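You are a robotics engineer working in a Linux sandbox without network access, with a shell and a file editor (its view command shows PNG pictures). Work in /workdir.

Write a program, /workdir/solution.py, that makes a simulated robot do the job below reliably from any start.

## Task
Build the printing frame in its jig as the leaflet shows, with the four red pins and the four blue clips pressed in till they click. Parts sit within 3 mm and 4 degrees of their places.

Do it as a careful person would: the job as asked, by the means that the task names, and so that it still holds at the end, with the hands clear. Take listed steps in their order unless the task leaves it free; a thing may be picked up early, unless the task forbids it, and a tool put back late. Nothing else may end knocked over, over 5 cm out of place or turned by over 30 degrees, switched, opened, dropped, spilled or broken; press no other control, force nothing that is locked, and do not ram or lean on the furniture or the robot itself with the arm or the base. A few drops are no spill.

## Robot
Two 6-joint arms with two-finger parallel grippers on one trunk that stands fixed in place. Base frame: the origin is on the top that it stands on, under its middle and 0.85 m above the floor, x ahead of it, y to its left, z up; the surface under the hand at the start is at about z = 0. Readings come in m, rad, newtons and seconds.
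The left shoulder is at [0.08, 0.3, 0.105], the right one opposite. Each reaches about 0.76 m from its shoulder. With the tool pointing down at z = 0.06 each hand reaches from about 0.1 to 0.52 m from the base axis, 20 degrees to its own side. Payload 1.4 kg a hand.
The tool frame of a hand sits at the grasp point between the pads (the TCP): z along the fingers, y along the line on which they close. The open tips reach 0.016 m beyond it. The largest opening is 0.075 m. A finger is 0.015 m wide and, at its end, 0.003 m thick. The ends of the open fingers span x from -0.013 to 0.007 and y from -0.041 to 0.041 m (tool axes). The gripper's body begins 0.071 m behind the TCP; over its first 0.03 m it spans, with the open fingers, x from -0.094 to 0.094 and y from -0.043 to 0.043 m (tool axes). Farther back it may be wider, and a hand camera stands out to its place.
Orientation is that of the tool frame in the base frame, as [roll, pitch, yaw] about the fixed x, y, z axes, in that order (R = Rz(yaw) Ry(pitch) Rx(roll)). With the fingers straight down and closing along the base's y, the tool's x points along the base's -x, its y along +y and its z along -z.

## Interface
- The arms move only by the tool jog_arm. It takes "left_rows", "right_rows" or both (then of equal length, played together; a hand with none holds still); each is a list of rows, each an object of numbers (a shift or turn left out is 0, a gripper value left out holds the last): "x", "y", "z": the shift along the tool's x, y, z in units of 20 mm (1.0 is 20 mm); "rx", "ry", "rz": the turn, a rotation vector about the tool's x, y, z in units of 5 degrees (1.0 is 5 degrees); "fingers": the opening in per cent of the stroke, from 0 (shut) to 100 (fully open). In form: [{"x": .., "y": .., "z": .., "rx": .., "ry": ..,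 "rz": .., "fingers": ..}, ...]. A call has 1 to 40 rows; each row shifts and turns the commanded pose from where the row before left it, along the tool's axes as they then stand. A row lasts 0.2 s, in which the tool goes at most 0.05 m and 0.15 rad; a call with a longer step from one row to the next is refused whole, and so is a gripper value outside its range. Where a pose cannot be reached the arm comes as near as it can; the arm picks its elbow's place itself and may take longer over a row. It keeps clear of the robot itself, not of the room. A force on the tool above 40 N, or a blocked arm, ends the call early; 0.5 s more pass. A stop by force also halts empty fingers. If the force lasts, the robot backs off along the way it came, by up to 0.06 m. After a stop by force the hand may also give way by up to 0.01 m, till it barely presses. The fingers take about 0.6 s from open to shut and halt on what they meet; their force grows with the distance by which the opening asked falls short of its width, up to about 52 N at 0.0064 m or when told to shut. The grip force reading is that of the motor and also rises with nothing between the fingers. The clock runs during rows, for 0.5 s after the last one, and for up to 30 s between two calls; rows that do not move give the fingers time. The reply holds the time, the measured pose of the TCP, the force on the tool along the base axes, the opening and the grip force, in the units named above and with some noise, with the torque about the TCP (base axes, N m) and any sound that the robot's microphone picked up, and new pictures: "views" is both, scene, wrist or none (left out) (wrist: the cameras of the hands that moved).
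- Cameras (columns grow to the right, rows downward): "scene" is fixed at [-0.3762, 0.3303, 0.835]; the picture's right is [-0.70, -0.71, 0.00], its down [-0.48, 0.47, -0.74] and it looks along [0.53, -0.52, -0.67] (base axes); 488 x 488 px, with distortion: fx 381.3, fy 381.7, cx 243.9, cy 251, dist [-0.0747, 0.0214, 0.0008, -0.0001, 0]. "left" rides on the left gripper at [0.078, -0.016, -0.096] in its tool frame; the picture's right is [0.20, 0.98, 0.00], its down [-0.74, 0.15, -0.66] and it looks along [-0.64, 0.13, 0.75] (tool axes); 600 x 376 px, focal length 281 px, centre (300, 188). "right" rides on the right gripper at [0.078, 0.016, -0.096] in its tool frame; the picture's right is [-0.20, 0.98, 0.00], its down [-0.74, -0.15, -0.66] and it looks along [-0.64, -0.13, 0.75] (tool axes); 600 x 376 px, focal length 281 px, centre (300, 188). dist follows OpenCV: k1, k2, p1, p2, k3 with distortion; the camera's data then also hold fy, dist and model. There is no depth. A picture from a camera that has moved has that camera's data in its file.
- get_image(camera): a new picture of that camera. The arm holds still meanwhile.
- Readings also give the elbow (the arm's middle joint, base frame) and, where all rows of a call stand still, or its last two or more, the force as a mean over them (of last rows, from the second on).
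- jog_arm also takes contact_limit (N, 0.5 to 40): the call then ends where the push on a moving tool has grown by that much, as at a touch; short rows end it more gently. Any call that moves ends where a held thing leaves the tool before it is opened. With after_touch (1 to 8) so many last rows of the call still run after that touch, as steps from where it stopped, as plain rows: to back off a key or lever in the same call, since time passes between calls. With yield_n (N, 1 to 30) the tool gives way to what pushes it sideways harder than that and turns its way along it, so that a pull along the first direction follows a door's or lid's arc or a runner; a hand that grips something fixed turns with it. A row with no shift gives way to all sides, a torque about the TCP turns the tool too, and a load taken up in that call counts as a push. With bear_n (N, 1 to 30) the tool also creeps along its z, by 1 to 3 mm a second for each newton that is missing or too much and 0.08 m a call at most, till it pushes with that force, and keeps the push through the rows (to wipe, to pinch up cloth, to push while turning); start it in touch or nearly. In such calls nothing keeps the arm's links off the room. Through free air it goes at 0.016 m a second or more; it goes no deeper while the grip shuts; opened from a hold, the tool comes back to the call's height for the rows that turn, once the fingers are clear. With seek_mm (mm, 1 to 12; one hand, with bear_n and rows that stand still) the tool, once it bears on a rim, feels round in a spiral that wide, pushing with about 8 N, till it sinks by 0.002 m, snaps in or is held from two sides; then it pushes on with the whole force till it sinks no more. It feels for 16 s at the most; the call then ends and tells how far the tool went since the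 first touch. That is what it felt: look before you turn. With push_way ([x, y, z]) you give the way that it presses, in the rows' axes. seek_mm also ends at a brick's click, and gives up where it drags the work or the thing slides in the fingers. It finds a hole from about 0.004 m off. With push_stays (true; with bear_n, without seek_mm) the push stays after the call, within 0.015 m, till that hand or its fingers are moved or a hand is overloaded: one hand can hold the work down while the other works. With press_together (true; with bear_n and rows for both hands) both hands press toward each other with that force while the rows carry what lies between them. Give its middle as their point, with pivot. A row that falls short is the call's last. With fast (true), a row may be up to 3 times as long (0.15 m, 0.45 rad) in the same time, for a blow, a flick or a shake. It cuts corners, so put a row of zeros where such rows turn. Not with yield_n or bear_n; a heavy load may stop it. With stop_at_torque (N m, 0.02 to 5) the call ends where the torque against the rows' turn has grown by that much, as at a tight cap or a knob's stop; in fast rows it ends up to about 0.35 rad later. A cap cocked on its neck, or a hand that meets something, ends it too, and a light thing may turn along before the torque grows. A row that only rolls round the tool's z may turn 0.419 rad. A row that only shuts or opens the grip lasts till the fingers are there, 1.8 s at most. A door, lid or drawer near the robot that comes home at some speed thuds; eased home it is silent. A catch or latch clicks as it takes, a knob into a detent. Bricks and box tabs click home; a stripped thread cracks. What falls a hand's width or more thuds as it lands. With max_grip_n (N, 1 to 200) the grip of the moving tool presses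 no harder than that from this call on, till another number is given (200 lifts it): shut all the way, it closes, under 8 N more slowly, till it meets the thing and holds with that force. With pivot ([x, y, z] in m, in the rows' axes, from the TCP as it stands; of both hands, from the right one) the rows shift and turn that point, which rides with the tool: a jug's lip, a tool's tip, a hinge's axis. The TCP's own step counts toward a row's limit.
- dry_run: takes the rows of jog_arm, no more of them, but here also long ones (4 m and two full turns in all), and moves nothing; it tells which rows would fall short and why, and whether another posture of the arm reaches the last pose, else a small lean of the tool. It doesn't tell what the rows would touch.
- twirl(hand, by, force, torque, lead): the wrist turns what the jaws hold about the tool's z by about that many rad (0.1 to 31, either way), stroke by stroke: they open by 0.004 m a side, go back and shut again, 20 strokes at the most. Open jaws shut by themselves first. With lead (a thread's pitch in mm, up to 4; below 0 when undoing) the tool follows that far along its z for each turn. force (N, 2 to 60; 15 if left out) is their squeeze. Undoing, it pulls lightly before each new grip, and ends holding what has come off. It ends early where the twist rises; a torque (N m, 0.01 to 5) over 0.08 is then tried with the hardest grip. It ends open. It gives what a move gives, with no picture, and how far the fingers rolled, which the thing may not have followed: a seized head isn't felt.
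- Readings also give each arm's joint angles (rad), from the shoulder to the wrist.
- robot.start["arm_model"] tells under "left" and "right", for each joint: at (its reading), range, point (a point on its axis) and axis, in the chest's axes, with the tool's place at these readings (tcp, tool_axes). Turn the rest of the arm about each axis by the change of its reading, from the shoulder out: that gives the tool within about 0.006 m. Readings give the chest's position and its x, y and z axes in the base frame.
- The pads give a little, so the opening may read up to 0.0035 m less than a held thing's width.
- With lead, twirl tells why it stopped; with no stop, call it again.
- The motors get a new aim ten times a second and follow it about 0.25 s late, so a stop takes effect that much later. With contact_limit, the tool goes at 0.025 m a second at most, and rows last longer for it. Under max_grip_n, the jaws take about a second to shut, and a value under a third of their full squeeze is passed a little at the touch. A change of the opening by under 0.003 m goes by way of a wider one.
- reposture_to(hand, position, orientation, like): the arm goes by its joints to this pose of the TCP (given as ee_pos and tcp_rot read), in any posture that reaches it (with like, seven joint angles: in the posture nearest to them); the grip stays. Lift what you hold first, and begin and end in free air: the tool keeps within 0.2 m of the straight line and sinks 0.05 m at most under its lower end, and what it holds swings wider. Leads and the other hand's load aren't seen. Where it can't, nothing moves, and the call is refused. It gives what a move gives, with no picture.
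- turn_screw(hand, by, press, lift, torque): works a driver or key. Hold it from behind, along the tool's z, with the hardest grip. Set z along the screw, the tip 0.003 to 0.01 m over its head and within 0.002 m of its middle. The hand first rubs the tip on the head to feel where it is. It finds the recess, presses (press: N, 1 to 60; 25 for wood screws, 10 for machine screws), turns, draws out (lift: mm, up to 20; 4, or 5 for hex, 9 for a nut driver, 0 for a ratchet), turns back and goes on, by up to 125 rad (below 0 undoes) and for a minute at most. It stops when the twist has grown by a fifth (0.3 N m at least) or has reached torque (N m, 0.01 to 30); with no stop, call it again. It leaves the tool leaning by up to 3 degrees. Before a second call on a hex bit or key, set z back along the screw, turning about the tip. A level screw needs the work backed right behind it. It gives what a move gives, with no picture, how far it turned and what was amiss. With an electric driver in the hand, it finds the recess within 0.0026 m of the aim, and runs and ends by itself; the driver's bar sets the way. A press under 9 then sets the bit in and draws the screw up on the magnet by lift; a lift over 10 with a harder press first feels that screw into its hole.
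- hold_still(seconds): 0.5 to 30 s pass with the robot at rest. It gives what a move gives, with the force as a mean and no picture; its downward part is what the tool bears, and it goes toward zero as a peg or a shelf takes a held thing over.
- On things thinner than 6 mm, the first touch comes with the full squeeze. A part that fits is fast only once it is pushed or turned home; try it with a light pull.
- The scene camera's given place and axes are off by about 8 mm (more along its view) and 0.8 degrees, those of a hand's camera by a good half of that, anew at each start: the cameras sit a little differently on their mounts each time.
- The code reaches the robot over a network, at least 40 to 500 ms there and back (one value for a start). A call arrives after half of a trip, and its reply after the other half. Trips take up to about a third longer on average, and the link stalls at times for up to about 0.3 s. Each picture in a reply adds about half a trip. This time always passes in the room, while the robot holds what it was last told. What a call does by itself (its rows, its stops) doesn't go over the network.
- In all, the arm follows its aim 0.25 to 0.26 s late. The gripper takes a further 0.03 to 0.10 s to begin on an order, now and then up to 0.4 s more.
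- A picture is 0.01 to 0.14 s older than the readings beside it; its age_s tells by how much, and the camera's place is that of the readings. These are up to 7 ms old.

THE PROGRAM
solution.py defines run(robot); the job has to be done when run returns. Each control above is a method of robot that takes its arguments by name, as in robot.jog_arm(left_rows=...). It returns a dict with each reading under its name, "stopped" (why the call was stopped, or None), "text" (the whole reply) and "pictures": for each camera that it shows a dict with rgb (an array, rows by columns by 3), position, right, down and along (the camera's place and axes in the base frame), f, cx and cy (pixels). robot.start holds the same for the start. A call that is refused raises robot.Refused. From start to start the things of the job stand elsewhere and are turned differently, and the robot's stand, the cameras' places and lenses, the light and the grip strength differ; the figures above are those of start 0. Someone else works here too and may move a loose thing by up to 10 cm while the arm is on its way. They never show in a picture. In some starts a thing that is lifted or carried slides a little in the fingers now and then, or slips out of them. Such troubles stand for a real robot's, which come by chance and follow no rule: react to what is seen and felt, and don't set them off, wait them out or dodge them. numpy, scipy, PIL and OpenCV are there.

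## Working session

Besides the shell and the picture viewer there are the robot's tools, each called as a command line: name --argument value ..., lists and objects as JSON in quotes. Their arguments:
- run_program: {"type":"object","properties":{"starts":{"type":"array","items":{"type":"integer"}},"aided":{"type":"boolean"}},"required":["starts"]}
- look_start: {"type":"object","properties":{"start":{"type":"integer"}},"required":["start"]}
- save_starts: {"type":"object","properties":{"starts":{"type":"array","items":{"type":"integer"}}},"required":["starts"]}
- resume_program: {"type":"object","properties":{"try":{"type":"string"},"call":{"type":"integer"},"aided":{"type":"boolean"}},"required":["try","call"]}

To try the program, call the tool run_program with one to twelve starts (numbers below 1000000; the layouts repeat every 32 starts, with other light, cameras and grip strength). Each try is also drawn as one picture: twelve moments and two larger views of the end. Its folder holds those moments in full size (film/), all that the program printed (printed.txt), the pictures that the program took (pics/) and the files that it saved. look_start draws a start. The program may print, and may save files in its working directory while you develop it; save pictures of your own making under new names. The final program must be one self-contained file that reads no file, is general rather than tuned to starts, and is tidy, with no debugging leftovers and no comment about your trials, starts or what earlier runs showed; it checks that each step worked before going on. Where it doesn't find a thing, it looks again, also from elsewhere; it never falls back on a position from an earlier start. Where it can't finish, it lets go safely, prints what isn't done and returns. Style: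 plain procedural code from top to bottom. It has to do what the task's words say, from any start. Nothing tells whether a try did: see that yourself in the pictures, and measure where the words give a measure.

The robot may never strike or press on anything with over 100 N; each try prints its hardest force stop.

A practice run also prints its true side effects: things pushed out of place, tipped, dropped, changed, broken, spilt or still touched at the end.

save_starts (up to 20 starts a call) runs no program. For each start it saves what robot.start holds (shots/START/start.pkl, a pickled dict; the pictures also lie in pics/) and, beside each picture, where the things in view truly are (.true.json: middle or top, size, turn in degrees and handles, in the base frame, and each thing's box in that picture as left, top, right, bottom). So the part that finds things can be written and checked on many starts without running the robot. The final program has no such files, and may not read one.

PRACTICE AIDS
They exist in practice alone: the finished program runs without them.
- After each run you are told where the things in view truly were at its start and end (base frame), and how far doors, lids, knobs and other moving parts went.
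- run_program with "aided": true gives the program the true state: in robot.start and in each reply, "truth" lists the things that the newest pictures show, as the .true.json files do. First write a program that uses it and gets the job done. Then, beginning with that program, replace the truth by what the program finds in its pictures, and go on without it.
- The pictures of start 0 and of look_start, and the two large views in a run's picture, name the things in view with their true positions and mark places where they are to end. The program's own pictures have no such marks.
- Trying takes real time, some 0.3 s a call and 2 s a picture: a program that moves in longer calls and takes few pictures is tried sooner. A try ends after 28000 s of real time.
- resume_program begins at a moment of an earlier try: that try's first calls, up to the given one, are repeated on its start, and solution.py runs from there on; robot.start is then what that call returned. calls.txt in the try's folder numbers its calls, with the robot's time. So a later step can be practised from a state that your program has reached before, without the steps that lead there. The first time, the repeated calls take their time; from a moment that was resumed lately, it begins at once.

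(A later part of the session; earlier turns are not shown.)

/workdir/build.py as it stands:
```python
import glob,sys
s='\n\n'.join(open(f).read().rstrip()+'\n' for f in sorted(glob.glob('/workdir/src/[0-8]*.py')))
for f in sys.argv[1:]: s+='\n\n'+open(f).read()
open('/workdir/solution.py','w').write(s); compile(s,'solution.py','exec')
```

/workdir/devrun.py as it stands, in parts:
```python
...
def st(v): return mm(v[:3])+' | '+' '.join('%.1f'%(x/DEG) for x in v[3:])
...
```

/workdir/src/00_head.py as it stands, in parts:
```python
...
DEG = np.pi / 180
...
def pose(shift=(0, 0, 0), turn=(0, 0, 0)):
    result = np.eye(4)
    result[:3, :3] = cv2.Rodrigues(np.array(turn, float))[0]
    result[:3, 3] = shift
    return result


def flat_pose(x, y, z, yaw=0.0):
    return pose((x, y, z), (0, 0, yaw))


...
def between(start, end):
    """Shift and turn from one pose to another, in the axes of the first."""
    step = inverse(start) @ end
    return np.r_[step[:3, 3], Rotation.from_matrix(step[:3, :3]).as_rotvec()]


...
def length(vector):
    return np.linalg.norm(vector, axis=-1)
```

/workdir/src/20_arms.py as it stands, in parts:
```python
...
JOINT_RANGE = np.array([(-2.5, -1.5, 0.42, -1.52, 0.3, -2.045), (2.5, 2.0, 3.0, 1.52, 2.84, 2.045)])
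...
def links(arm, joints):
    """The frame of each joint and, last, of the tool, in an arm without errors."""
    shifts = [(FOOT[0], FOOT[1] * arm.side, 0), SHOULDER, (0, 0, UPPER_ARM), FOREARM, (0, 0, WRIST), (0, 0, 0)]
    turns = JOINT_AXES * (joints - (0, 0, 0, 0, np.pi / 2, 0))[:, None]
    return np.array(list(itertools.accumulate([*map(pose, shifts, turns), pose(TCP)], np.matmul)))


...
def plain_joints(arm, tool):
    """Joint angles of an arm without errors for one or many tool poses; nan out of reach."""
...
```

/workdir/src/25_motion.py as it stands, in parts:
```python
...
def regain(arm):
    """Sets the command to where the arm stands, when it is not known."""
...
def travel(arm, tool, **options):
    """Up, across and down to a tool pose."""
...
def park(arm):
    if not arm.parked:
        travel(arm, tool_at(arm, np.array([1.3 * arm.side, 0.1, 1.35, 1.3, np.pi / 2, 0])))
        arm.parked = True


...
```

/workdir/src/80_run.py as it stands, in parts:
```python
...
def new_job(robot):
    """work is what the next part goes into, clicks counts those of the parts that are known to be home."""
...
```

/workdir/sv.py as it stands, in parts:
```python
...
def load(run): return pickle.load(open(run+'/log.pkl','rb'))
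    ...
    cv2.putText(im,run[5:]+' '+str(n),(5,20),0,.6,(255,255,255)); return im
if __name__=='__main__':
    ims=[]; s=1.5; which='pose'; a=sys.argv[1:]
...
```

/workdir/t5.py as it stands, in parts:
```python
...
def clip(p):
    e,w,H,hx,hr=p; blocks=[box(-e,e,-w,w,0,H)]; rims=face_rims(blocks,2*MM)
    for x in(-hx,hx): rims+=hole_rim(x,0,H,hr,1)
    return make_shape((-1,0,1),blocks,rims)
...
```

```bash
cd /workdir; export OMP_NUM_THREADS=1; grep "  fit" runs/025_start6/trace.txt | grep "pic 459\|pic 412\|pic 496"; python3 sv.py -1.5 025_start6 459,412,496,456
```

```text
412 1110s   fit frame pic 412 q0.77/271 -0.4 -1.3 0.1 | 0.0 0.1 0.2
412 1110s   fit mesh pic 412 q0.99/235 0.5 0.1 1.0 | 0.6 0.1 -0.4
459 1202s   fit frame pic 459 q0.69/320 0.4 -0.6 0.9 | 0.2 0.2 0.0
459 1202s   fit mesh pic 459 q0.97/213 -0.6 1.0 -0.7 | 0.5 -0.0 -0.2
496 1277s   fit frame pic 496 q0.76/309 0.3 -0.5 0.8 | 0.0 0.2 0.0
496 1277s   fit mesh pic 496 q0.99/215 -1.3 0.6 -0.6 | 0.1 0.2 -0.2
```

View /workdir/v/a.png

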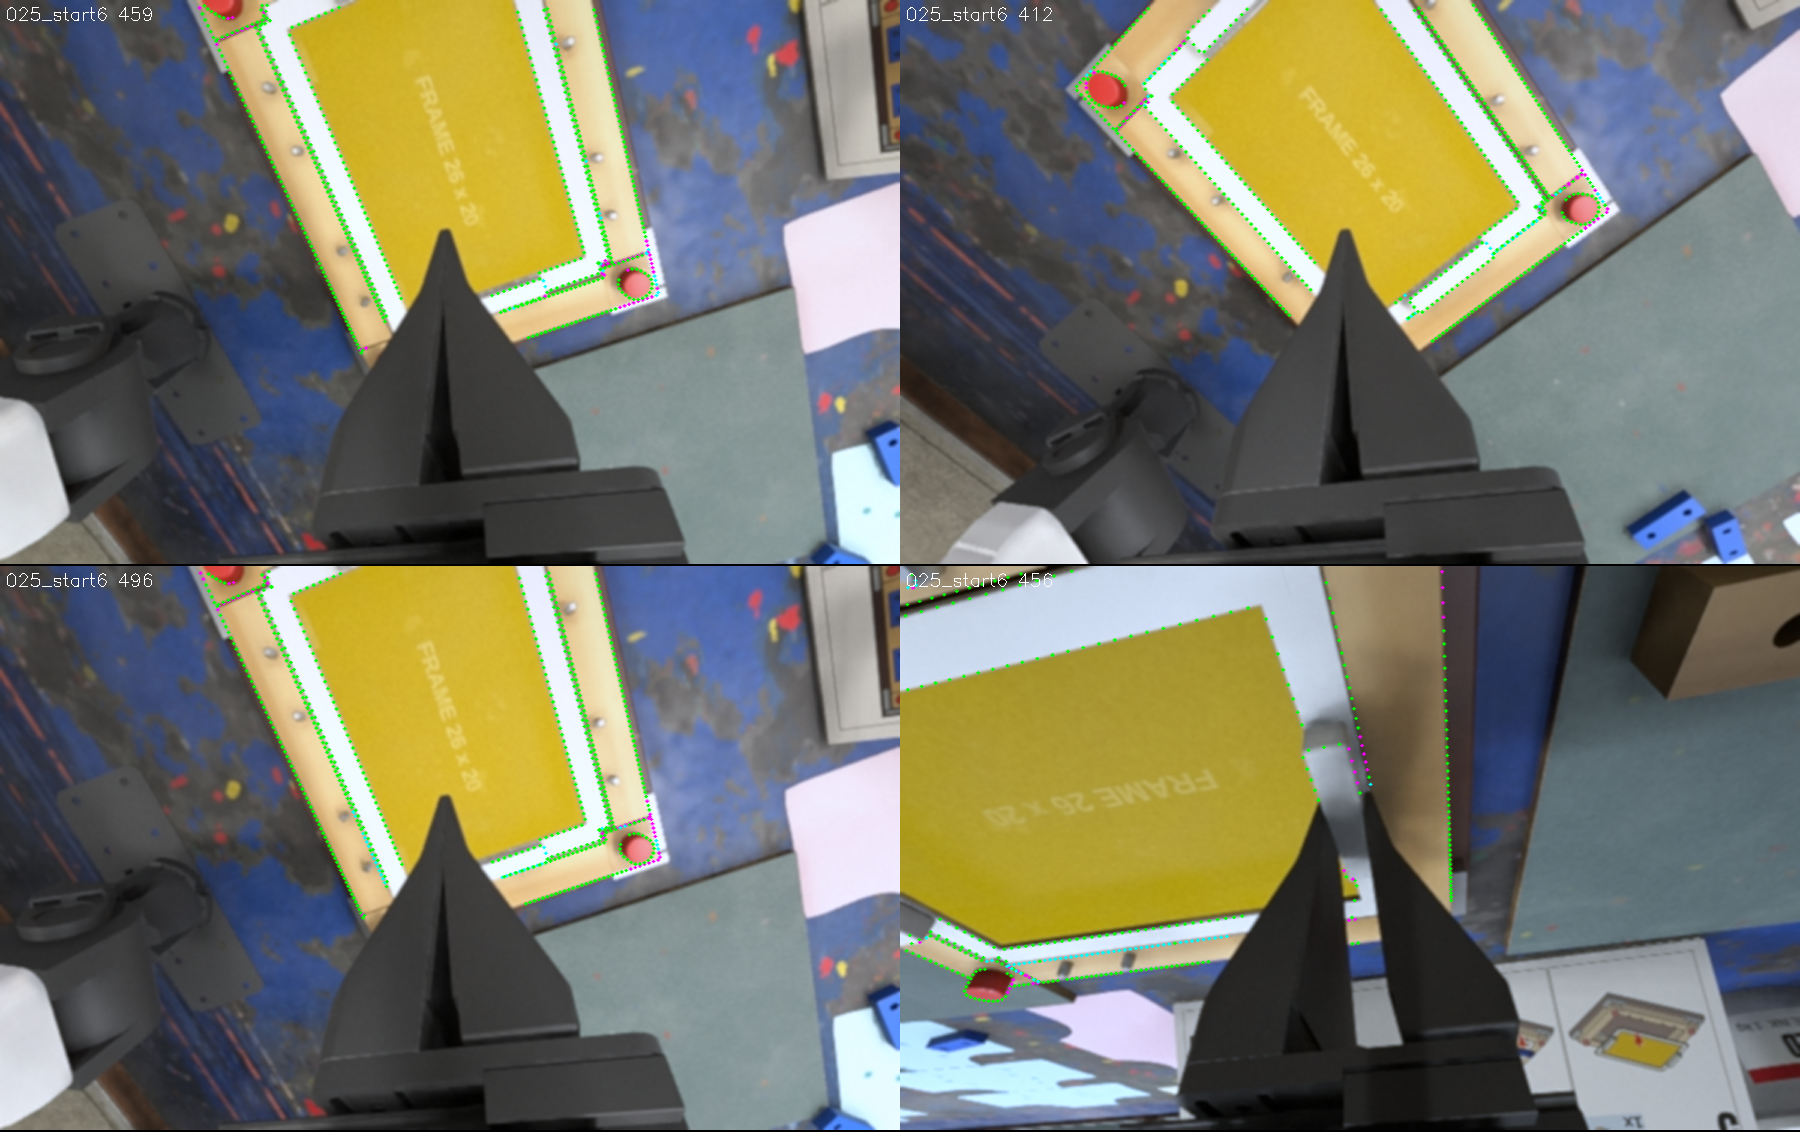

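```bash
cd /workdir; export OMP_NUM_THREADS=1; cat > x7.py <<'E'
def run(robot):
    import pickle,time
    job=new_job(robot); out=[]; rng=np.random.default_rng(int(abs(robot.start['left_ee_pos'][0])*1e6)+int(time.time())%1000)
    right,left=job.arms; park(left)
    arm=right
    travel(arm,flat_pose(.3,-.25,.14)@pose(turn=(0,np.pi,0))); regain(arm)
    here=links(arm,arm.aim)[-1]; t0=time.time()
    while len(out)<1500 and time.time()-t0<420:
        if rng.random()<.6: r=rng.uniform(.06,.2); a=rng.uniform(-1.9,1.6); p=(.06+r*np.cos(a),-.3+r*np.sin(a),rng.uniform(.01,.12))
        else: p=(rng.uniform(.03,.24),rng.uniform(-.2,.2),rng.uniform(.01,.12))
        T=flat_pose(*p,rng.uniform(-np.pi,np.pi))@pose(turn=(rng.normal(0,.2),np.pi+rng.normal(0,.3),0))
        q=plain_joints(arm,T)
        if not np.isfinite(q).all() or min((q-JOINT_RANGE[0]).min(),(JOINT_RANGE[1]-q).min())<.03: continue
        rows=[];f=here
        for s in (.5,1):
            g=links(arm,arm.aim+(q-arm.aim)*s)[-1]; st=between(f,g); f=g
            rows.append(dict(zip(("x","y","z","rx","ry","rz"),np.r_[st[:3]/.02,st[3:]/(5*DEG)].tolist())))
        try: r=robot.dry_run(right_rows=rows); txt=r['text'] if isinstance(r,dict) else str(r)
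        except robot.Refused as e: txt='REFUSED '+str(e)
        out.append((q,txt))
    pickle.dump(out,open('self.pkl','wb')); print(len(out))
E
python3 build.py x7.py; python3 - <<'E'
import pickle,numpy as np
for s,ns in((8,(318,323,327)),(17,(284,288,306,343,369))):
  for e in pickle.load(open(f'runs/025_start{s}/log.pkl','rb')):
    if e[0]=='call' and e[1] in ns: r=e[4]; print(s,e[1],r['right_ee_pos'],r['right_tcp_rot'],r['right_joint angles'],r['right_finger_gap'])
E
```

```text
8 318 [0.1535, -0.3802, 0.023] [3.114, -0.625, 1.19] [-1.377, 0.141, 0.0, 2.412, 1.119, 1.222, 0.489] 0.045
8 323 [0.1537, -0.3795, 0.0435] [3.087, -0.595, 0.997] [-1.485, -0.033, 0.0, 2.463, 1.171, 1.173, 0.583] 0.052
8 327 [0.1516, -0.3773, 0.0741] [3.1, -0.593, 0.998] [-1.485, -0.108, 0.0, 2.389, 1.326, 1.187, 0.579] 0.044
17 284 [0.1543, -0.1843, 0.0751] [-3.101, -0.633, -0.23] [1.833, -0.328, 0.0, 2.552, 1.213, 2.142, -1.004] 0.0163
17 288 [0.155, -0.1873, 0.0775] [-3.121, -0.642, -0.218] [1.833, -0.328, 0.0, 2.548, 1.234, 2.142, -1.004] 0.0163
17 306 [0.14, -0.1521, 0.0906] [2.777, -0.517, -0.176] [1.672, 0.051, 0.0, 2.171, 1.443, 1.925, -1.101] 0.0165
17 343 [0.1578, -0.1868, 0.0976] [-3.088, -0.827, -0.248] [1.922, -0.209, 0.0, 2.52, 1.332, 2.264, -0.813] 0.0163
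17 369 [0.1117, -0.1187, 0.0955] [-2.841, -0.29, -0.956] [1.742, -0.105, 0.0, 2.152, 1.227, 1.965, -0.461] 0.0163
```

run_program --starts '[0,1,2]' --aided true

```text
start 0: the program ran to its end; ended at 121 s after 1505 calls; force stops 0; side effects: none; picture: runs/026_start0/film.png
truly, at the start (base frame, m): long frame bar middle [0.211, -0.46, 0.024], turned -90.0 degrees; short frame bar middle [0.314, -0.593, 0.02], turned 93.0 degrees; long frame bar middle [0.263, -0.46, 0.024], turned 90.0 degrees; short frame bar middle [0.415, -0.419, 0.02], turned 0.0 degrees; yellow mesh panel middle [0.427, 0.145, 0.016], turned -90.0 degrees; red corner pin middle [0.515, 0.01, 0.017], turned -23.0 degrees; blue mesh clip middle [0.056, -0.473, 0.005], turned 9.0 degrees; red corner pin middle [0.226, 0.195, 0.017], turned 17.0 degrees; blue mesh clip middle [0.566, -0.559, 0.006], turned 61.0 degrees; red corner pin middle [0.327, 0.112, 0.025], turned 28.0 degrees; blue mesh clip middle [0.413, -0.52, 0.013], turned -63.0 degrees; red corner pin middle [0.243, 0.229, 0.017], turned -179.0 degrees; blue mesh clip middle [0.433, -0.609, 0.011], turned -122.0 degrees; mesh panel board middle [0.387, 0.145, 0.016], turned -90.0 degrees; front panel of the first station middle [0.127, -0.782, 0.0], its own corners [[0.088, -0.624, 0.0], [0.084, -0.925, 0.0], [0.19, -0.949, 0.0], [0.202, -0.63, 0.0]], 100% lying open; sample screen middle [0.425, 0.47, 0.013], turned -90.0 degrees
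truly, at the end (base frame, m): long frame bar middle [0.211, -0.46, 0.024], turned -90.0 degrees; short frame bar middle [0.314, -0.593, 0.02], turned 93.0 degrees; long frame bar middle [0.263, -0.46, 0.024], turned 90.0 degrees; short frame bar middle [0.415, -0.419, 0.02], turned 0.0 degrees; yellow mesh panel middle [0.427, 0.145, 0.016], turned -90.0 degrees; red corner pin middle [0.515, 0.01, 0.017], turned -23.0 degrees; blue mesh clip middle [0.056, -0.473, 0.005], turned 9.0 degrees; red corner pin middle [0.226, 0.195, 0.017], turned 17.0 degrees; blue mesh clip middle [0.566, -0.559, 0.006], turned 61.0 degrees; red corner pin middle [0.327, 0.112, 0.025], turned 28.0 degrees; blue mesh clip middle [0.413, -0.52, 0.013], turned -63.0 degrees; red corner pin middle [0.243, 0.229, 0.017], turned -179.0 degrees; blue mesh clip middle [0.433, -0.609, 0.011], turned -122.0 degrees; frame jig middle [0.312, -0.15, 0.013], turned -90.0 degrees; frame bar board middle [0.351, -0.46, 0.004], turned -90.0 degrees; small squeegee middle [0.237, 0.47, 0.034], turned -90.0 degrees
1500

start 1: the program ran to its end; ended at 206 s after 1505 calls; force stops 0; side effects: none; picture: runs/026_start1/film.png
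truly, at the start (base frame, m): long frame bar middle [0.197, -0.364, 0.024], turned -93.0 degrees; short frame bar middle [0.405, -0.269, 0.02], turned 177.0 degrees; long frame bar middle [0.248, -0.366, 0.024], turned 87.0 degrees; short frame bar middle [0.452, -0.327, 0.02], turned 4.0 degrees; yellow mesh panel middle [0.427, 0.245, 0.016], turned -90.0 degrees; red corner pin middle [0.215, 0.338, 0.017], turned -152.0 degrees; blue mesh clip middle [0.532, -0.498, 0.009], turned 11.0 degrees; red corner pin middle [0.225, 0.214, 0.017], turned -35.0 degrees; blue mesh clip middle [0.343, -0.451, 0.013], turned -8.0 degrees; red corner pin middle [0.18, 0.184, 0.017], turned -108.0 degrees; red corner pin middle [0.529, 0.213, 0.017], turned 54.0 degrees; blue mesh clip middle [0.624, -0.369, 0.005], turned -26.0 degrees; mesh panel board middle [0.387, 0.245, 0.016], turned -90.0 degrees; front panel of the first station middle [0.127, -0.682, 0.0], its own corners [[0.088, -0.524, 0.0], [0.084, -0.825, 0.0], [0.19, -0.849, 0.0], [0.202, -0.53, 0.0]], 100% lying open; middle panel of the first station middle [0.29, -0.697, 0.0], its own corners [[0.25, -0.541, 0.0], [0.247, -0.84, 0.0], [0.351, -0.86, 0.0], [0.364, -0.55, 0.0]], 100% lying open; back panel of the first station middle [0.446, -0.701, 0.0], its own corners [[0.406, -0.548, 0.0], [0.403, -0.844, 0.0], [0.508, -0.861, 0.0], [0.517, -0.557, 0.0]], 100% lying open
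truly, at the end (base frame, m): long frame bar middle [0.197, -0.364, 0.024], turned -93.0 degrees; short frame bar middle [0.405, -0.269, 0.02], turned 177.0 degrees; long frame bar middle [0.248, -0.366, 0.024], turned 87.0 degrees; short frame bar middle [0.452, -0.327, 0.02], turned 4.0 degrees; yellow mesh panel middle [0.427, 0.245, 0.016], turned -90.0 degrees; red corner pin middle [0.215, 0.338, 0.017], turned -152.0 degrees; blue mesh clip middle [0.532, -0.498, 0.009], turned 11.0 degrees; red corner pin middle [0.225, 0.214, 0.017], turned -35.0 degrees; blue mesh clip middle [0.343, -0.451, 0.013], turned -8.0 degrees; red corner pin middle [0.18, 0.184, 0.017], turned -108.0 degrees; blue mesh clip middle [0.464, -0.431, 0.013], turned 164.0 degrees; red corner pin middle [0.529, 0.213, 0.017], turned 54.0 degrees; blue mesh clip middle [0.624, -0.369, 0.005], turned -26.0 degrees; frame bar board middle [0.336, -0.37, 0.004], turned -93.0 degrees; small squeegee middle [0.237, 0.57, 0.034], turned -90.0 degrees; frame jig middle [0.312, -0.05, 0.013], turned -90.0 degrees
1500

start 2: the program ran to its end; ended at 142 s after 1505 calls; force stops 0; side effects: none; picture: runs/026_start2/film.png
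truly, at the start (base frame, m): long frame bar middle [0.16, -0.514, 0.02], turned 88.0 degrees; short frame bar middle [0.403, -0.34, 0.02], turned -2.0 degrees; long frame bar middle [0.263, -0.46, 0.024], turned 90.0 degrees; short frame bar middle [0.486, -0.424, 0.02], turned 7.0 degrees; yellow mesh panel middle [0.416, 0.156, 0.016], turned 77.0 degrees; red corner pin middle [0.244, 0.108, 0.017], turned -157.0 degrees; blue mesh clip middle [0.481, -0.6, 0.012], turned 74.0 degrees; red corner pin middle [0.273, 0.263, 0.025], turned 26.0 degrees; blue mesh clip middle [0.416, -0.608, 0.01], turned -159.0 degrees; red corner pin middle [0.219, 0.148, 0.017], turned -3.0 degrees; blue mesh clip middle [0.314, -0.607, 0.011], turned 109.0 degrees; red corner pin middle [0.268, 0.208, 0.026], turned 66.0 degrees; blue mesh clip middle [0.525, -0.502, 0.012], turned -120.0 degrees; mesh panel board middle [0.387, 0.145, 0.016], turned -90.0 degrees; front panel of the first station middle [0.127, -0.782, 0.0], its own corners [[0.088, -0.624, 0.0], [0.084, -0.925, 0.0], [0.19, -0.949, 0.0], [0.202, -0.63, 0.0]], 100% lying open; sample screen middle [0.425, 0.47, 0.013], turned -90.0 degrees
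truly, at the end (base frame, m): long frame bar middle [0.16, -0.514, 0.02], turned 88.0 degrees; short frame bar middle [0.403, -0.34, 0.02], turned -2.0 degrees; long frame bar middle [0.263, -0.46, 0.024], turned 90.0 degrees; short frame bar middle [0.486, -0.424, 0.02], turned 7.0 degrees; yellow mesh panel middle [0.416, 0.156, 0.016], turned 77.0 degrees; red corner pin middle [0.244, 0.108, 0.017], turned -157.0 degrees; blue mesh clip middle [0.481, -0.6, 0.012], turned 74.0 degrees; red corner pin middle [0.273, 0.263, 0.025], turned 26.0 degrees; blue mesh clip middle [0.416, -0.608, 0.01], turned -159.0 degrees; red corner pin middle [0.219, 0.148, 0.017], turned -3.0 degrees; blue mesh clip middle [0.314, -0.607, 0.011], turned 109.0 degrees; red corner pin middle [0.268, 0.208, 0.026], turned 66.0 degrees; blue mesh clip middle [0.525, -0.502, 0.012], turned -120.0 degrees; frame jig middle [0.312, -0.15, 0.013], turned -90.0 degrees; frame bar board middle [0.351, -0.46, 0.004], turned -90.0 degrees; small squeegee middle [0.237, 0.47, 0.034], turned -90.0 degrees
1500
```

```bash
cd /workdir; export OMP_NUM_THREADS=1; cat > t23.py <<'E'
from dbg import *
import re,collections
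D=sum((pickle.load(open(f,'rb')) for f in glob.glob('runs/026*/self.pkl')),[])
if __name__=='__main__':
  c=collections.Counter(re.sub(r'-?[\d.]+','#',t)[:230] for q,t in D)
  for k,v in c.most_common(8): print(v,k)
  print([t for q,t in D if 'body' in t][0])
E
python3 t23.py
```

```text
2812 every row is in reach
964 right hand would fall short: row # (row #: the arm would meet the robot's body; short by # m and # rad; no clear posture reaches the last pose from here)
689 right hand would fall short: row # (row #: the arm would meet the robot's body; short by # m and # rad; no clear posture reaches the last pose from here; it does with the tool turned by [#, #, #] rad about the base axes)
31 right hand would fall short: row # (row #: the arm would meet the robot's body; short by # m and # rad; another posture of the arm reaches the last pose)
2 right hand would fall short: row #, # (row #: the arm would meet the robot's body; short by # m and # rad; no clear posture reaches the last pose from here)
2 right hand would fall short: row # (row #: the arm would meet the other arm; short by # m and # rad; no clear posture reaches the last pose from here; it does with the tool turned by [#, #, #] rad about the base axes)
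right hand would fall short: row 2 (row 2: the arm would meet the robot's body; short by 0.039 m and 0.524 rad; no clear posture reaches the last pose from here; it does with the tool turned by [-0.436, 0.279, -0.017] rad about the base axes)
```

```bash
cd /workdir; export OMP_NUM_THREADS=1; cat > t24.py <<'E'
from t23 import *
from scipy.optimize import minimize
arm=SimpleNamespace(side=-1)
Q=np.array([q for q,t in D]); Y=np.array(['body' in t for q,t in D]); F=np.array([links(arm,q) for q in Q]); T=F[:,-1]
P=T[:,:3,3]; r=length(P[:,:2]-(.06,-.3))
im=np.full((900,1800,3),255,np.uint8)
for k,loc in enumerate([(0,0,0),(-.044,0,-.1),(-.044,0,-.24)]):
    p=T[:,:3,:3]@loc+P
    for a,y in zip(p,Y): cv2.circle(im,(int(600*k+150+a[0]*1100),int(330-a[1]*1000)),2,(0,0,255) if y else (0,160,0),-1)
    for c in((0,0),(.06,-.3),(.06,.3)): cv2.drawMarker(im,(int(600*k+150+c[0]*1100),int(330-c[1]*1000)),(0,0,0))
cv2.imwrite('v/a.png',im)
E
python3 t24.py
```

```text
(no output)
```

View /workdir/v/a.png

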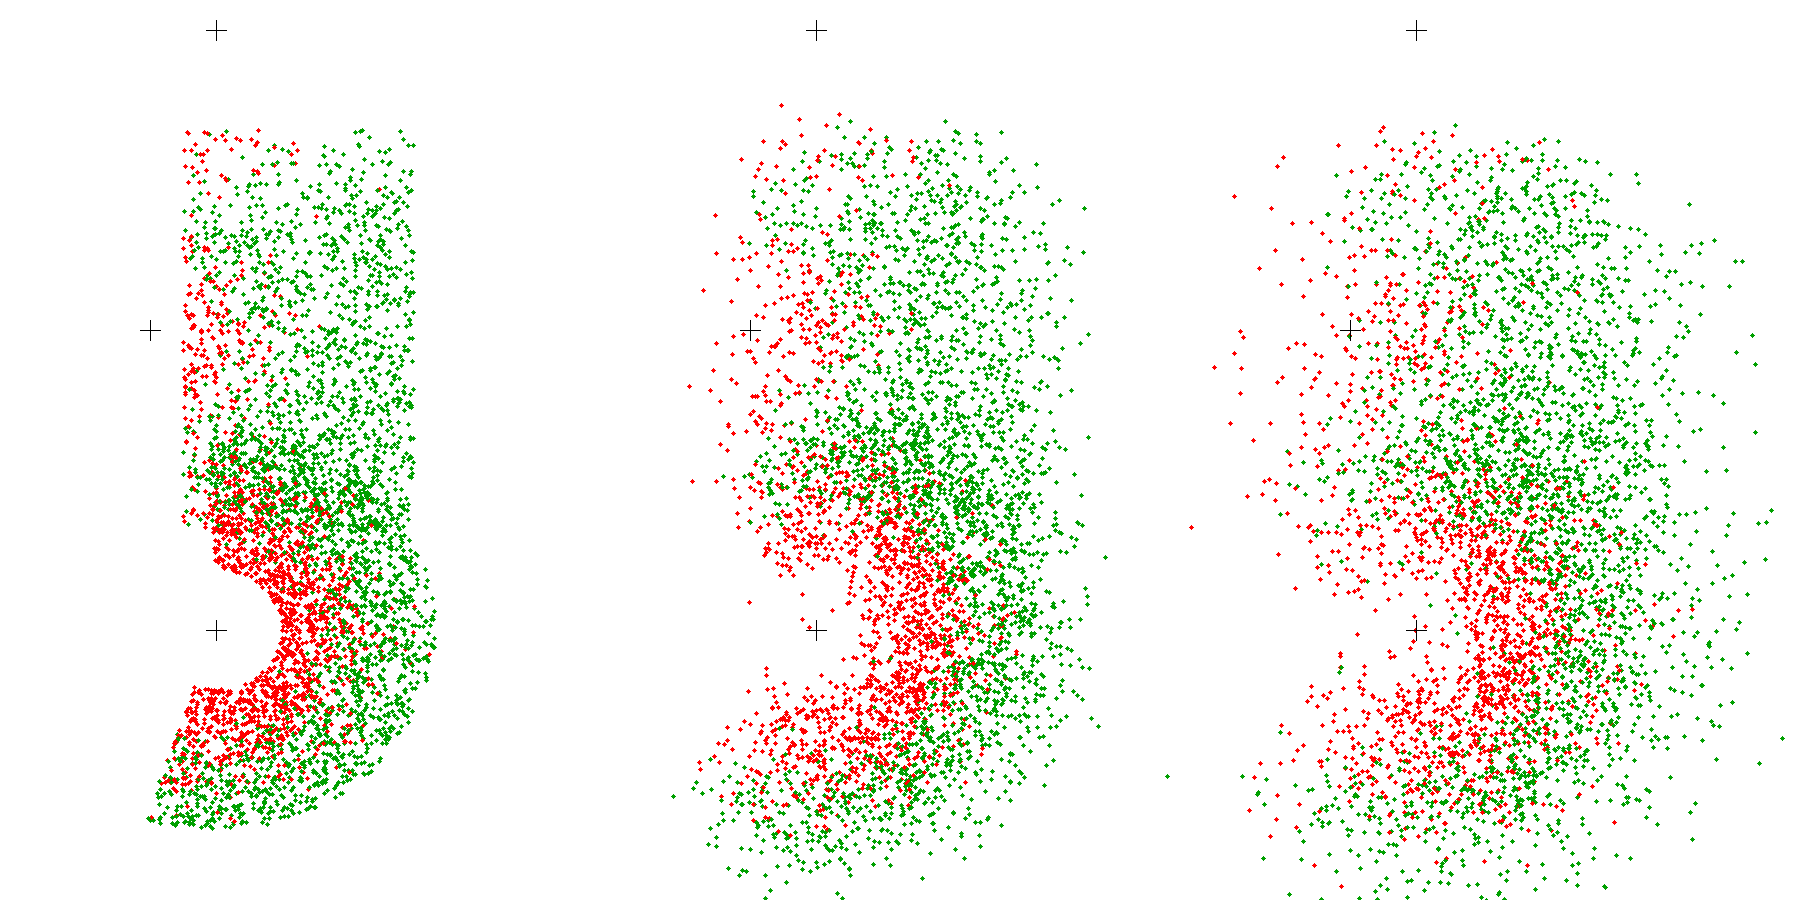

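```bash
cd /workdir; export OMP_NUM_THREADS=1; cat > t25.py <<'E'
from t24 import *
def clear(v,K,T=T):
    S=v[:3*K].reshape(K,3)*(1,0,1) if SYM else v[:3*K].reshape(K,3); R=v[3*K:4*K]; h,dr,tx=v[4*K:]
    p=np.einsum('nab,kb->nka',T[:,:3,:3],S)+T[:,None,:3,3]
    d1=np.sqrt((p[...,0]-.06)**2+(abs(p[...,1])-.3)**2+np.clip(p[...,2]-h,0,None)**2)-R
    d2=np.hypot(p[...,0]-tx,p[...,1])-R-dr
    return np.minimum(d1,d2).min(1)
rng=np.random.default_rng(0); sg=np.where(Y,1,-1)
for K,SYM in((3,1),(4,1),(5,1),(5,0)):
  best=None
  for t in range(4):
    S=np.array([(0,0,0),(.07,0,-.1),(-.044,0,-.1),(-.044,0,-.18),(-.02,0,-.05)])[:K]+rng.normal(0,.012,(K,3))
    v=np.r_[S.ravel(),np.full(K,.085),.1,-.02,0]
    for s in(.01,.003,.001): v=minimize(lambda v:np.logaddexp(0,sg*clear(v,K)/s).mean(),v,method='L-BFGS-B',options=dict(maxiter=80)).x
    c=clear(v,K); e=((c<0)!=Y).sum()
    if best is None or e<best[0]: best=e,v,c
  e,v,c=best; print(K,SYM,e,(v[:3*K].reshape(K,3)*1e3).round().tolist(),(v[3*K:]*1e3).round(),'worst missed',np.sort(c[Y])[-5:]*1e3,'worst false',np.sort(c[~Y])[:3]*1e3,flush=True)
E
timeout 550 python3 t25.py
```

```text
3 1 416 [[-22.0, -5.0, -26.0], [75.0, -3.0, -75.0], [-27.0, 3.0, -67.0]] [129.  97. 153.  62. -46. -15.] worst missed [27.4653 30.7626 31.0522 34.5669 47.6493] worst false [-39.4027 -37.9617 -33.2725]
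4 1 416 [[-21.0, -14.0, -25.0], [75.0, 4.0, -77.0], [-27.0, 16.0, -69.0], [-63.0, 1.0, -180.0]] [128.  97. 153.  94.  63. -36. -28.] worst missed [25.7447 27.0793 30.9655 31.6737 47.3421] worst false [-39.1719 -37.9866 -32.4739]
5 1 416 [[-21.0, -13.0, -25.0], [75.0, 16.0, -77.0], [-27.0, 17.0, -69.0], [-63.0, 15.0, -180.0], [-15.0, 4.0, -47.0]] [128.  97. 153.  94. 117.  63. -36. -28.] worst missed [25.7522 27.0867 30.8484 31.684  47.3442] worst false [-39.1269 -37.9836 -32.5196]
5 0 381 [[-8.0, 15.0, -43.0], [95.0, 22.0, -64.0], [-24.0, -20.0, -44.0], [-53.0, -53.0, -135.0], [-39.0, 16.0, -65.0]] [129.  82. 131. 112. 136.  59. -50.  -8.] worst missed [24.5657 25.5225 26.939  35.844  39.0626] worst false [-26.7668 -25.4373 -24.7226]
```

```bash
cd /workdir; export OMP_NUM_THREADS=1; cat > t26.py <<'E'
from t24 import *
own=(length(P[:,:2]-(.06,-.3))<.2)&(P[:,1]<-.17); print(own.sum(),Y[own].mean())
T,Fo,Yo,Qo=T[own],F[own],Y[own],Q[own]; sg=np.where(Yo,1,-1)
def seg(p,a,b):
    d=b-a; t=np.clip(((p-a)*d).sum(-1)/(d*d).sum(-1),0,1); return length(p-a-t[...,None]*d)
def clear(v,K):
    S=v[:3*K].reshape(K,3); R=v[3*K:4*K]; h,dr,ox,oz,ux,ul,sx,sr=v[4*K:]
    p=np.einsum('nab,kb->nka',T[:,:3,:3],S)+T[:,None,:3,3]
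    d1=np.sqrt((p[...,0]-.06)**2+(abs(p[...,1])-.3)**2+np.clip(p[...,2]-h,0,None)**2)-R
    U=Fo[:,1]; a=(U[:,:3,:3]@(ux,0,oz)+U[:,:3,3])[:,None]; b=(U[:,:3,:3]@(ox,0,ul)+U[:,:3,3])[:,None]
    d2=seg(p,a,b)-R-dr
    return np.stack([d1,d2],-1)
rng=np.random.default_rng(0)
for K in(4,6):
  best=None
  for t in range(5):
    S=np.array([(0,0,0),(.07,0,-.1),(-.044,.02,-.08),(-.044,-.02,-.08),(-.044,0,-.18),(-.02,0,-.05)])[:K]+rng.normal(0,.015,(K,3))
    v=np.r_[S.ravel(),np.full(K,.085),.08,-.01,0,0,0,.26,0,0]
    for s in(.01,.003,.001): v=minimize(lambda v:np.logaddexp(0,sg*clear(v,K).min((1,2))/s).mean(),v,method='L-BFGS-B',options=dict(maxiter=60)).x
    c=clear(v,K).min((1,2)); e=((c<0)!=Yo).sum()
    if best is None or e<best[0]: best=e,v,c
  e,v,c=best; print(K,e,(v[:3*K].reshape(K,3)*1e3).round().tolist(),(v[3*K:]*1e3).round(),'worst missed',np.sort(c[Yo])[-5:]*1e3,'worst false',np.sort(c[~Yo])[:3]*1e3,flush=True)
  C=clear(v,K); print(np.bincount(C.reshape(len(C),-1).argmin(1)[Yo],minlength=2*K).reshape(K,2).tolist())
  bad=(c<0)!=Yo; print('j1 of missed',np.histogram(Qo[bad&Yo,0],8,(-2.5,2.5))[0],'false',np.histogram(Qo[bad&~Yo,0],8,(-2.5,2.5))[0])
E
timeout 550 python3 t26.py
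```

```text
2742 0.4890590809628009
4 187 [[12.0, -64.0, -14.0], [102.0, 24.0, -115.0], [4.0, 44.0, -11.0], [-57.0, -1.0, -23.0]] [ 80.  93.  94. 139.  38.  16. -80.   7. -64. 256.   0.   0.] worst missed [24.7597 26.6756 27.0544 27.4764 31.6465] worst false [-23.551  -18.0793 -17.0835]
[[176, 138], [3, 337], [215, 114], [298, 60]]
j1 of missed [13 37 14  3  2 14 12  0] false [ 0  0 16 20 31 18  6  1]
6 176 [[11.0, -63.0, -14.0], [106.0, 26.0, -98.0], [-10.0, 20.0, -22.0], [-61.0, -2.0, -18.0], [-30.0, -9.0, -151.0], [-40.0, -18.0, -36.0]] [  83.   90.  123.  138.   84.   94.   33.    6. -102.    2.  -56.  248.    0.    0.] worst missed [25.4472 25.5225 25.9805 26.9454 32.9345] worst false [-21.5034 -18.6656 -18.0068]
[[167, 130], [9, 258], [312, 158], [260, 47], [0, 0], [0, 0]]
j1 of missed [13 35 14  5  1  9 13  0] false [ 0  0 11 21 33 15  5  1]
```

```bash
cd /workdir; export OMP_NUM_THREADS=1; cat > t27.py <<'E'
from t24 import *
sg=np.where(Y,1,-1); TR,TP=T[:,:3,:3],T[:,None,:3,3]
def clear(v,K):
    S=v[:3*K].reshape(K,3); R=v[3*K:4*K]; cx,hx,hy,h,r2,h2,tx,tr,sx=v[4*K:]
    p=S@np.swapaxes(TR,1,2)+TP; y=abs(abs(p[...,1])-.3)
    d1=np.sqrt(np.clip(abs(p[...,0]-cx)-hx,0,None)**2+np.clip(y-hy,0,None)**2+np.clip(p[...,2]-h,0,None)**2)-R
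    d2=np.sqrt((p[...,0]-.06-sx)**2+y**2+np.clip(p[...,2]-h2,0,None)**2)-R-r2
    d3=np.hypot(p[...,0]-tx,p[...,1])-R-tr
    return np.stack([d1,d2,d3],-1)
rng=np.random.default_rng(0)
for K in(3,5):
  best=None
  for t in range(4):
    S=np.array([(0,0,-.02),(.07,0,-.1),(-.044,0,-.08),(-.044,-.02,-.15),(-.044,0,-.22)])[:K]+rng.normal(0,.012,(K,3))
    v=np.r_[S.ravel(),np.full(K,.05),.06,.03,.08,.04,.04,.12,0,.03,0]
    for s in(.01,.003,.001): v=minimize(lambda v:np.logaddexp(0,sg*clear(v,K).min((1,2))/s).mean(),v,method='L-BFGS-B',options=dict(maxiter=70)).x
    c=clear(v,K).min((1,2)); e=((c<0)!=Y).sum()
    if best is None or e<best[0]: best=e,v,c
  e,v,c=best; print(K,e,(v[:3*K].reshape(K,3)*1e3).round().tolist(),(v[3*K:]*1e3).round(),'worst missed',np.sort(c[Y])[-5:]*1e3,'worst false',np.sort(c[~Y])[:3]*1e3,flush=True)
  C=clear(v,K); print(np.bincount(C.reshape(len(C),-1).argmin(1)[Y],minlength=3*K).reshape(K,3).tolist())
E
timeout 570 python3 t27.py
```

```text
3 265 [[-23.0, 0.0, -38.0], [97.0, 23.0, -83.0], [-32.0, -1.0, -71.0]] [ 93.  38. 105.  49.  13.  80.  38.  32.  97.  -7.  -6.  -4.] worst missed [17.993  20.3746 21.3967 24.4824 31.7421] worst false [-37.7854 -24.8433 -24.4143]
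[[390, 302, 6], [8, 197, 17], [55, 522, 189]]
5 228 [[-8.0, 22.0, -33.0], [95.0, 21.0, -82.0], [6.0, -50.0, -12.0], [-38.0, -1.0, -76.0], [-36.0, 5.0, -196.0]] [ 89.  55.  55. 118.  29.  50.   5.  61.  42.  11. 103. -18. -15.   1.] worst missed [18.9549 20.772  22.7707 25.2155 34.8662] worst false [-38.936  -28.0037 -22.3476]
[[267, 248, 28], [19, 193, 25], [151, 127, 1], [119, 350, 158], [0, 0, 0]]
```

```bash
cd /workdir; export OMP_NUM_THREADS=1; f(){ grep -v "push\|  at\|fit jig\|fit frame" runs/025_start$1/trace.txt | awk -v a=$2 -v b=$3 '$1>=a && $1<=b' | cut -c1-${4:-92}; echo; }; f 17 80 88; f 17 121 130; f 0 153 164; f 0 229 246; f 8 328 336
```

```text
80 416s   drive r 7 err -0.1 -0.2 -0.5 | -0.3 0.1 -0.0 dq 1 5 -7 7 -1 1 bias -2 -6 -0 0 -4 -
80 416s   fit long bar pic 80 q0.92/225 -0.7 0.6 -2.1 | 0.6 1.3 0.2
80 416s sits long bar True 0.1 -0.3 -0.9 | 0.6 -0.1 -0.1
80 416s   fit long bar pic 80 q0.89/221 -0.8 -0.1 -0.1 | 0.0 0.0 0.0
80 416s CHECKPOINT long bar
80 416s plan long bar 202 -617 26 tilt 0 right cost 11.1 skew 25 tooltilt 35 open 56 103
81 422s   drive r 20 err 2.8 -0.0 -0.7 | 0.1 0.3 0.3 dq -5 -5 -2 -1 -5 -4 bias -0 -5 0 1 -3 
81 422s   fit long bar pic 81 q0.97/225 -0.3 1.1 -1.1 | 0.2 -0.0 -0.1
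81 422s plan long bar 201 -617 25 tilt 0 right cost 11.1 skew 25 tooltilt 35 open 56 103
82 426s   drive r 6 err 0.2 -2.0 -0.8 | 0.4 0.5 -0.2 dq 5 2 1 -9 -8 -3 bias -2 -5 -0 3 -2 1 
83 428s   drive r 2 err -0.7 2.4 1.0 | -0.5 0.2 -0.4 dq 1 1 7 2 -6 -1 bias -2 -5 -0 2 -0 1 w
84 429s   drive r 2 err 1.0 0.3 -0.4 | 0.2 0.1 0.4 dq -1 -4 2 -2 -2 4 bias -1 -4 -0 3 0 1 wa
85 431s   drive r 5 err 5.3 2.1 -5.2 | 0.1 0.4 0.6 dq -3 -26 -4 25 -6 5 bias -1 -4 -0 3 0 1 
86 432s   drive r 3 err 5.3 1.1 -5.3 | 0.2 0.5 0.5 dq -1 -23 -6 23 -9 5 bias -1 -4 -0 3 0 1 
87 434s   drive r 3 err 5.5 0.8 -5.5 | 0.2 0.8 0.5 dq 1 -21 -6 21 -13 6 bias -1 -4 -0 3 0 1 
88 435s   drive r 3 err 5.6 0.5 -5.4 | 0.3 0.8 0.6 dq 0 -21 -6 18 -14 5 bias -1 -4 -0 3 0 1 
88 435s STUCK something is in the way of the right hand

121 508s   drive r 3 err 5.4 1.1 -1.7 | -0.1 1.7 0.6 dq -1 -4 1 -1 -29 7 bias -2 -1 1 -1 1 -
121 508s STUCK something is in the way of the right hand
123 512s   drive r 7 err -5.5 0.5 1.1 | 0.0 -1.5 -0.4 dq 3 -1 3 3 27 -2 bias -2 -1 0 -2 1 -2
123 512s plan long bar 203 -622 25 tilt 0 right cost 11.3 skew 12 tooltilt 35 open 50 103
124 517s   drive r 10 err 0.9 -0.6 0.5 | -0.2 0.2 -0.1 dq -1 7 -4 0 -4 -2 bias -2 -2 1 -2 2 
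124 517s   fit long bar pic 124 q0.98/212 -0.2 -0.0 -0.2 | 0.9 -0.1 -0.5
124 517s plan long bar 203 -622 25 tilt 0 right cost 11.1 skew 12 tooltilt 35 open 50 103
125 521s   drive r 6 err -0.3 -1.0 0.2 | 0.1 -0.1 0.5 dq 1 4 -2 -3 2 9 bias -2 -3 2 -1 1 -3 
126 523s   drive r 5 err 1.3 -1.0 -0.8 | 0.2 0.0 0.2 dq -1 -2 -4 2 2 -0 bias -2 -3 2 -1 1 -3
127 524s   drive r 2 err 0.7 -1.0 -0.2 | 0.1 0.1 0.0 dq 0 1 -2 -3 -1 -2 bias -2 -3 2 -1 1 -3
129 528s   drive r 7 err -5.5 1.4 2.2 | -0.2 -1.0 -0.8 dq 4 3 8 4 13 -2 bias -3 -4 -0 -2 -2 
129 528s   fit long bar pic 129 q0.68/111 1.5 0.7 -1.1 | -0.4 -0.1 -0.8
129 528s   grip gap 29.5 mid 50.5 0.8 44.2
129 528s goal 167 -306 16 seat

153 561s   drive r 10 err 0.1 0.1 0.4 | -0.0 0.1 0.1 dq -1 2 -1 1 1 1 bias -4 -5 7 -3 2 -3 w
153 561s CHECKPOINT pin
153 561s plan pin 525 14 18 tilt 0 right cost 5.6 skew 0 tooltilt 35 open 34 18
154 570s   drive r 25 err -3.8 3.9 7.3 | -1.5 -0.4 -1.2 dq -3 13 4 14 -0 -7 bias -3 -8 6 -6 
154 570s   fit pin pic 154 q1.00/31 2.7 1.1 -1.1 | 1.2 -0.0 0.0
154 570s plan pin 527 14 17 tilt 0 right cost 7.5 skew 0 tooltilt 40 open 34 18
155 572s   drive r 6 err 2.0 -0.7 -1.2 | 0.3 -0.3 0.5 dq -2 1 -13 6 6 3 bias -3 -9 9 -8 0 -3
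156 573s   drive r 2 err 3.0 -1.0 -1.6 | 0.2 0.1 0.4 dq -2 2 -15 5 -1 1 bias -2 -9 13 -9 1 -
157 574s   drive r 2 err 3.0 -1.0 -1.8 | 0.2 0.1 -0.1 dq -2 -1 -10 4 -0 -8 bias -2 -9 16 -10
158 575s   drive r 2 err -1.7 1.7 3.0 | -0.4 0.2 -0.3 dq -1 -2 18 -10 -4 -3 bias -2 -8 12 -7
159 577s   drive r 4 err 5.4 3.1 -5.8 | -0.6 0.3 -0.4 dq -1 -11 -8 29 -7 -2 bias -2 -8 12 -7
160 578s   drive r 3 err 5.5 2.6 -5.8 | -0.5 0.4 -0.4 dq -0 -8 -12 30 -9 -2 bias -2 -8 12 -7
161 580s   drive r 3 err 5.4 2.5 -5.8 | -0.5 0.4 -0.4 dq -0 -8 -14 31 -9 -2 bias -2 -8 12 -7
162 581s   drive r 3 err 5.6 2.5 -5.9 | -0.6 0.4 -0.4 dq -0 -7 -15 32 -9 -2 bias -2 -8 12 -7
162 581s STUCK something is in the way of the right hand
164 584s   drive r 7 err -4.3 -1.9 4.4 | -0.1 -0.5 -0.0 dq -0 19 -19 3 9 2 bias -2 -12 16 -8
164 584s plan pin 236 199 16 tilt 0 right cost 5.8 skew 0 tooltilt 28 open 34 18

229 721s   drive l 10 err 1.2 -1.3 -1.0 | -0.1 0.2 -0.0 dq -1 -12 19 -6 4 -1 bias 0 -3 3 -1 
229 721s CHECKPOINT pin
229 721s plan pin 527 14 17 tilt 0 right cost 8.4 skew 0 tooltilt 40 open 34 18
231 731s   drive l 42 err -0.7 0.8 0.9 | -0.2 -0.1 0.1 dq 0 1 2 -5 4 3 bias 0 -3 3 0 -1 1 wa
234 745s   drive r 48 err -1.5 8.1 5.6 | -1.6 -0.3 -1.2 dq -7 -15 45 1 -1 -6 bias -6 0 -2 2 
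234 745s   fit pin pic 234 q0.90/28 1.4 1.1 -0.7 | 0.2 -0.4 0.0
234 745s plan pin 529 15 16 tilt 0 right cost 8.5 skew 0 tooltilt 40 open 34 18
235 748s   drive r 6 err 6.6 1.9 -1.5 | 0.1 0.1 0.7 dq -8 -13 5 -2 0 -1 bias -4 4 -3 2 2 -2 
236 749s   drive r 3 err 2.0 1.0 3.4 | -0.3 0.1 0.4 dq -7 6 -5 -2 -2 1 bias -2 2 -2 2 2 -2 w
237 750s   drive r 2 err -0.1 3.2 2.3 | -0.7 -0.0 -0.2 dq -3 -0 7 6 -2 1 bias -1 2 -4 1 2 -2
238 751s   drive r 2 err 1.2 -0.4 -1.3 | 0.0 -0.1 0.4 dq -0 6 -18 13 1 7 bias -1 2 -0 -2 2 -
239 753s   drive r 5 err 4.1 -1.3 -6.3 | 0.3 -0.0 -0.3 dq 2 -7 -16 18 1 -8 bias -1 2 -0 -2 2
240 755s   drive r 3 err 4.2 -1.3 -5.8 | 0.3 0.0 -0.4 dq 1 -7 -15 15 1 -10 bias -1 2 -0 -2 2
241 756s   drive r 3 err 4.3 -1.4 -5.7 | 0.3 0.0 -0.4 dq 1 -6 -16 16 1 -10 bias -1 2 -0 -2 2
242 758s   drive r 3 err 4.3 -1.2 -5.7 | 0.3 0.0 -0.4 dq 1 -8 -13 14 1 -10 bias -1 2 -0 -2 2
242 758s STUCK something is in the way of the right hand
244 761s   drive r 7 err -6.9 1.6 9.4 | -0.7 -0.5 -0.2 dq -3 9 24 -16 6 4 bias -0 0 -4 1 2 -
244 761s plan pin 529 15 16 tilt 0 right cost 8.7 skew 0 tooltilt 40 open 26 18
245 764s   drive r 9 err -5.6 5.8 6.9 | -1.1 -0.3 -0.8 dq -2 -19 69 -26 1 -1 bias 0 4 -8 5 2
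245 764s   fit pin pic 245 q0.97/30 1.4 0.2 -0.8 | -0.0 -1.5 0.1
245 764s STUCK no way to grasp the pin was found
245 764s plan pin 529 16 15 tilt 0 left cost 17.5 skew 0 tooltilt 45 open 26 306

328 1028s STUCK the right arm was stopped: it could not follow
328 1028s plan clip 153 -356 6 tilt 2 right cost 12.9 skew 34 tooltilt 34 open 52 866
329 1033s   drive r 9 err 0.5 -0.9 0.3 | -0.1 -0.2 -0.0 dq -1 -8 4 0 -2 0 bias 1 -1 1 -1 -0 
329 1033s   fit clip pic 329 q1.00/122 0.0 0.1 0.2 | 1.1 0.6 -0.0
329 1033s plan clip 153 -356 6 tilt 2 right cost 12.8 skew 34 tooltilt 33 open 52 866
330 1041s   drive r 22 err 0.5 -1.3 0.2 | 0.1 0.1 -0.1 dq -3 -1 2 1 -4 -4 bias 1 -0 1 -1 1 -
330 1041s   fit clip pic 330 q1.00/122 0.0 0.9 -0.7 | 1.8 0.6 0.1
330 1041s plan clip 153 -356 5 tilt 3 right cost 12.7 skew 34 tooltilt 33 open 52 866
331 1045s   drive r 6 err 1.2 -0.6 -0.0 | 0.1 0.1 0.0 dq -1 -3 2 3 -1 -1 bias 2 0 0 -2 2 -0 
332 1046s   drive r 2 err -0.5 -0.4 0.1 | 0.1 -0.2 -0.0 dq -0 -2 1 -3 -3 -0 bias 2 1 0 -1 2 
333 1048s   drive r 5 err 4.8 -1.0 -4.5 | 0.1 0.5 0.2 dq -1 -13 -7 29 -2 1 bias 2 1 0 -1 2 -
334 1050s   drive r 3 err 4.9 -0.7 -4.4 | 0.0 0.5 0.2 dq -2 -14 -6 29 -0 2 bias 2 1 0 -1 2 -
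335 1051s   drive r 3 err 4.9 -0.7 -4.4 | 0.0 0.5 0.2 dq -2 -14 -6 29 0 2 bias 2 1 0 -1 2 -0
336 1053s   drive r 3 err 5.0 -0.6 -4.4 | 0.0 0.5 0.2 dq -1 -14 -6 29 0 2 bias 2 1 0 -1 2 -0
336 1053s STUCK something is in the way of the right hand
```

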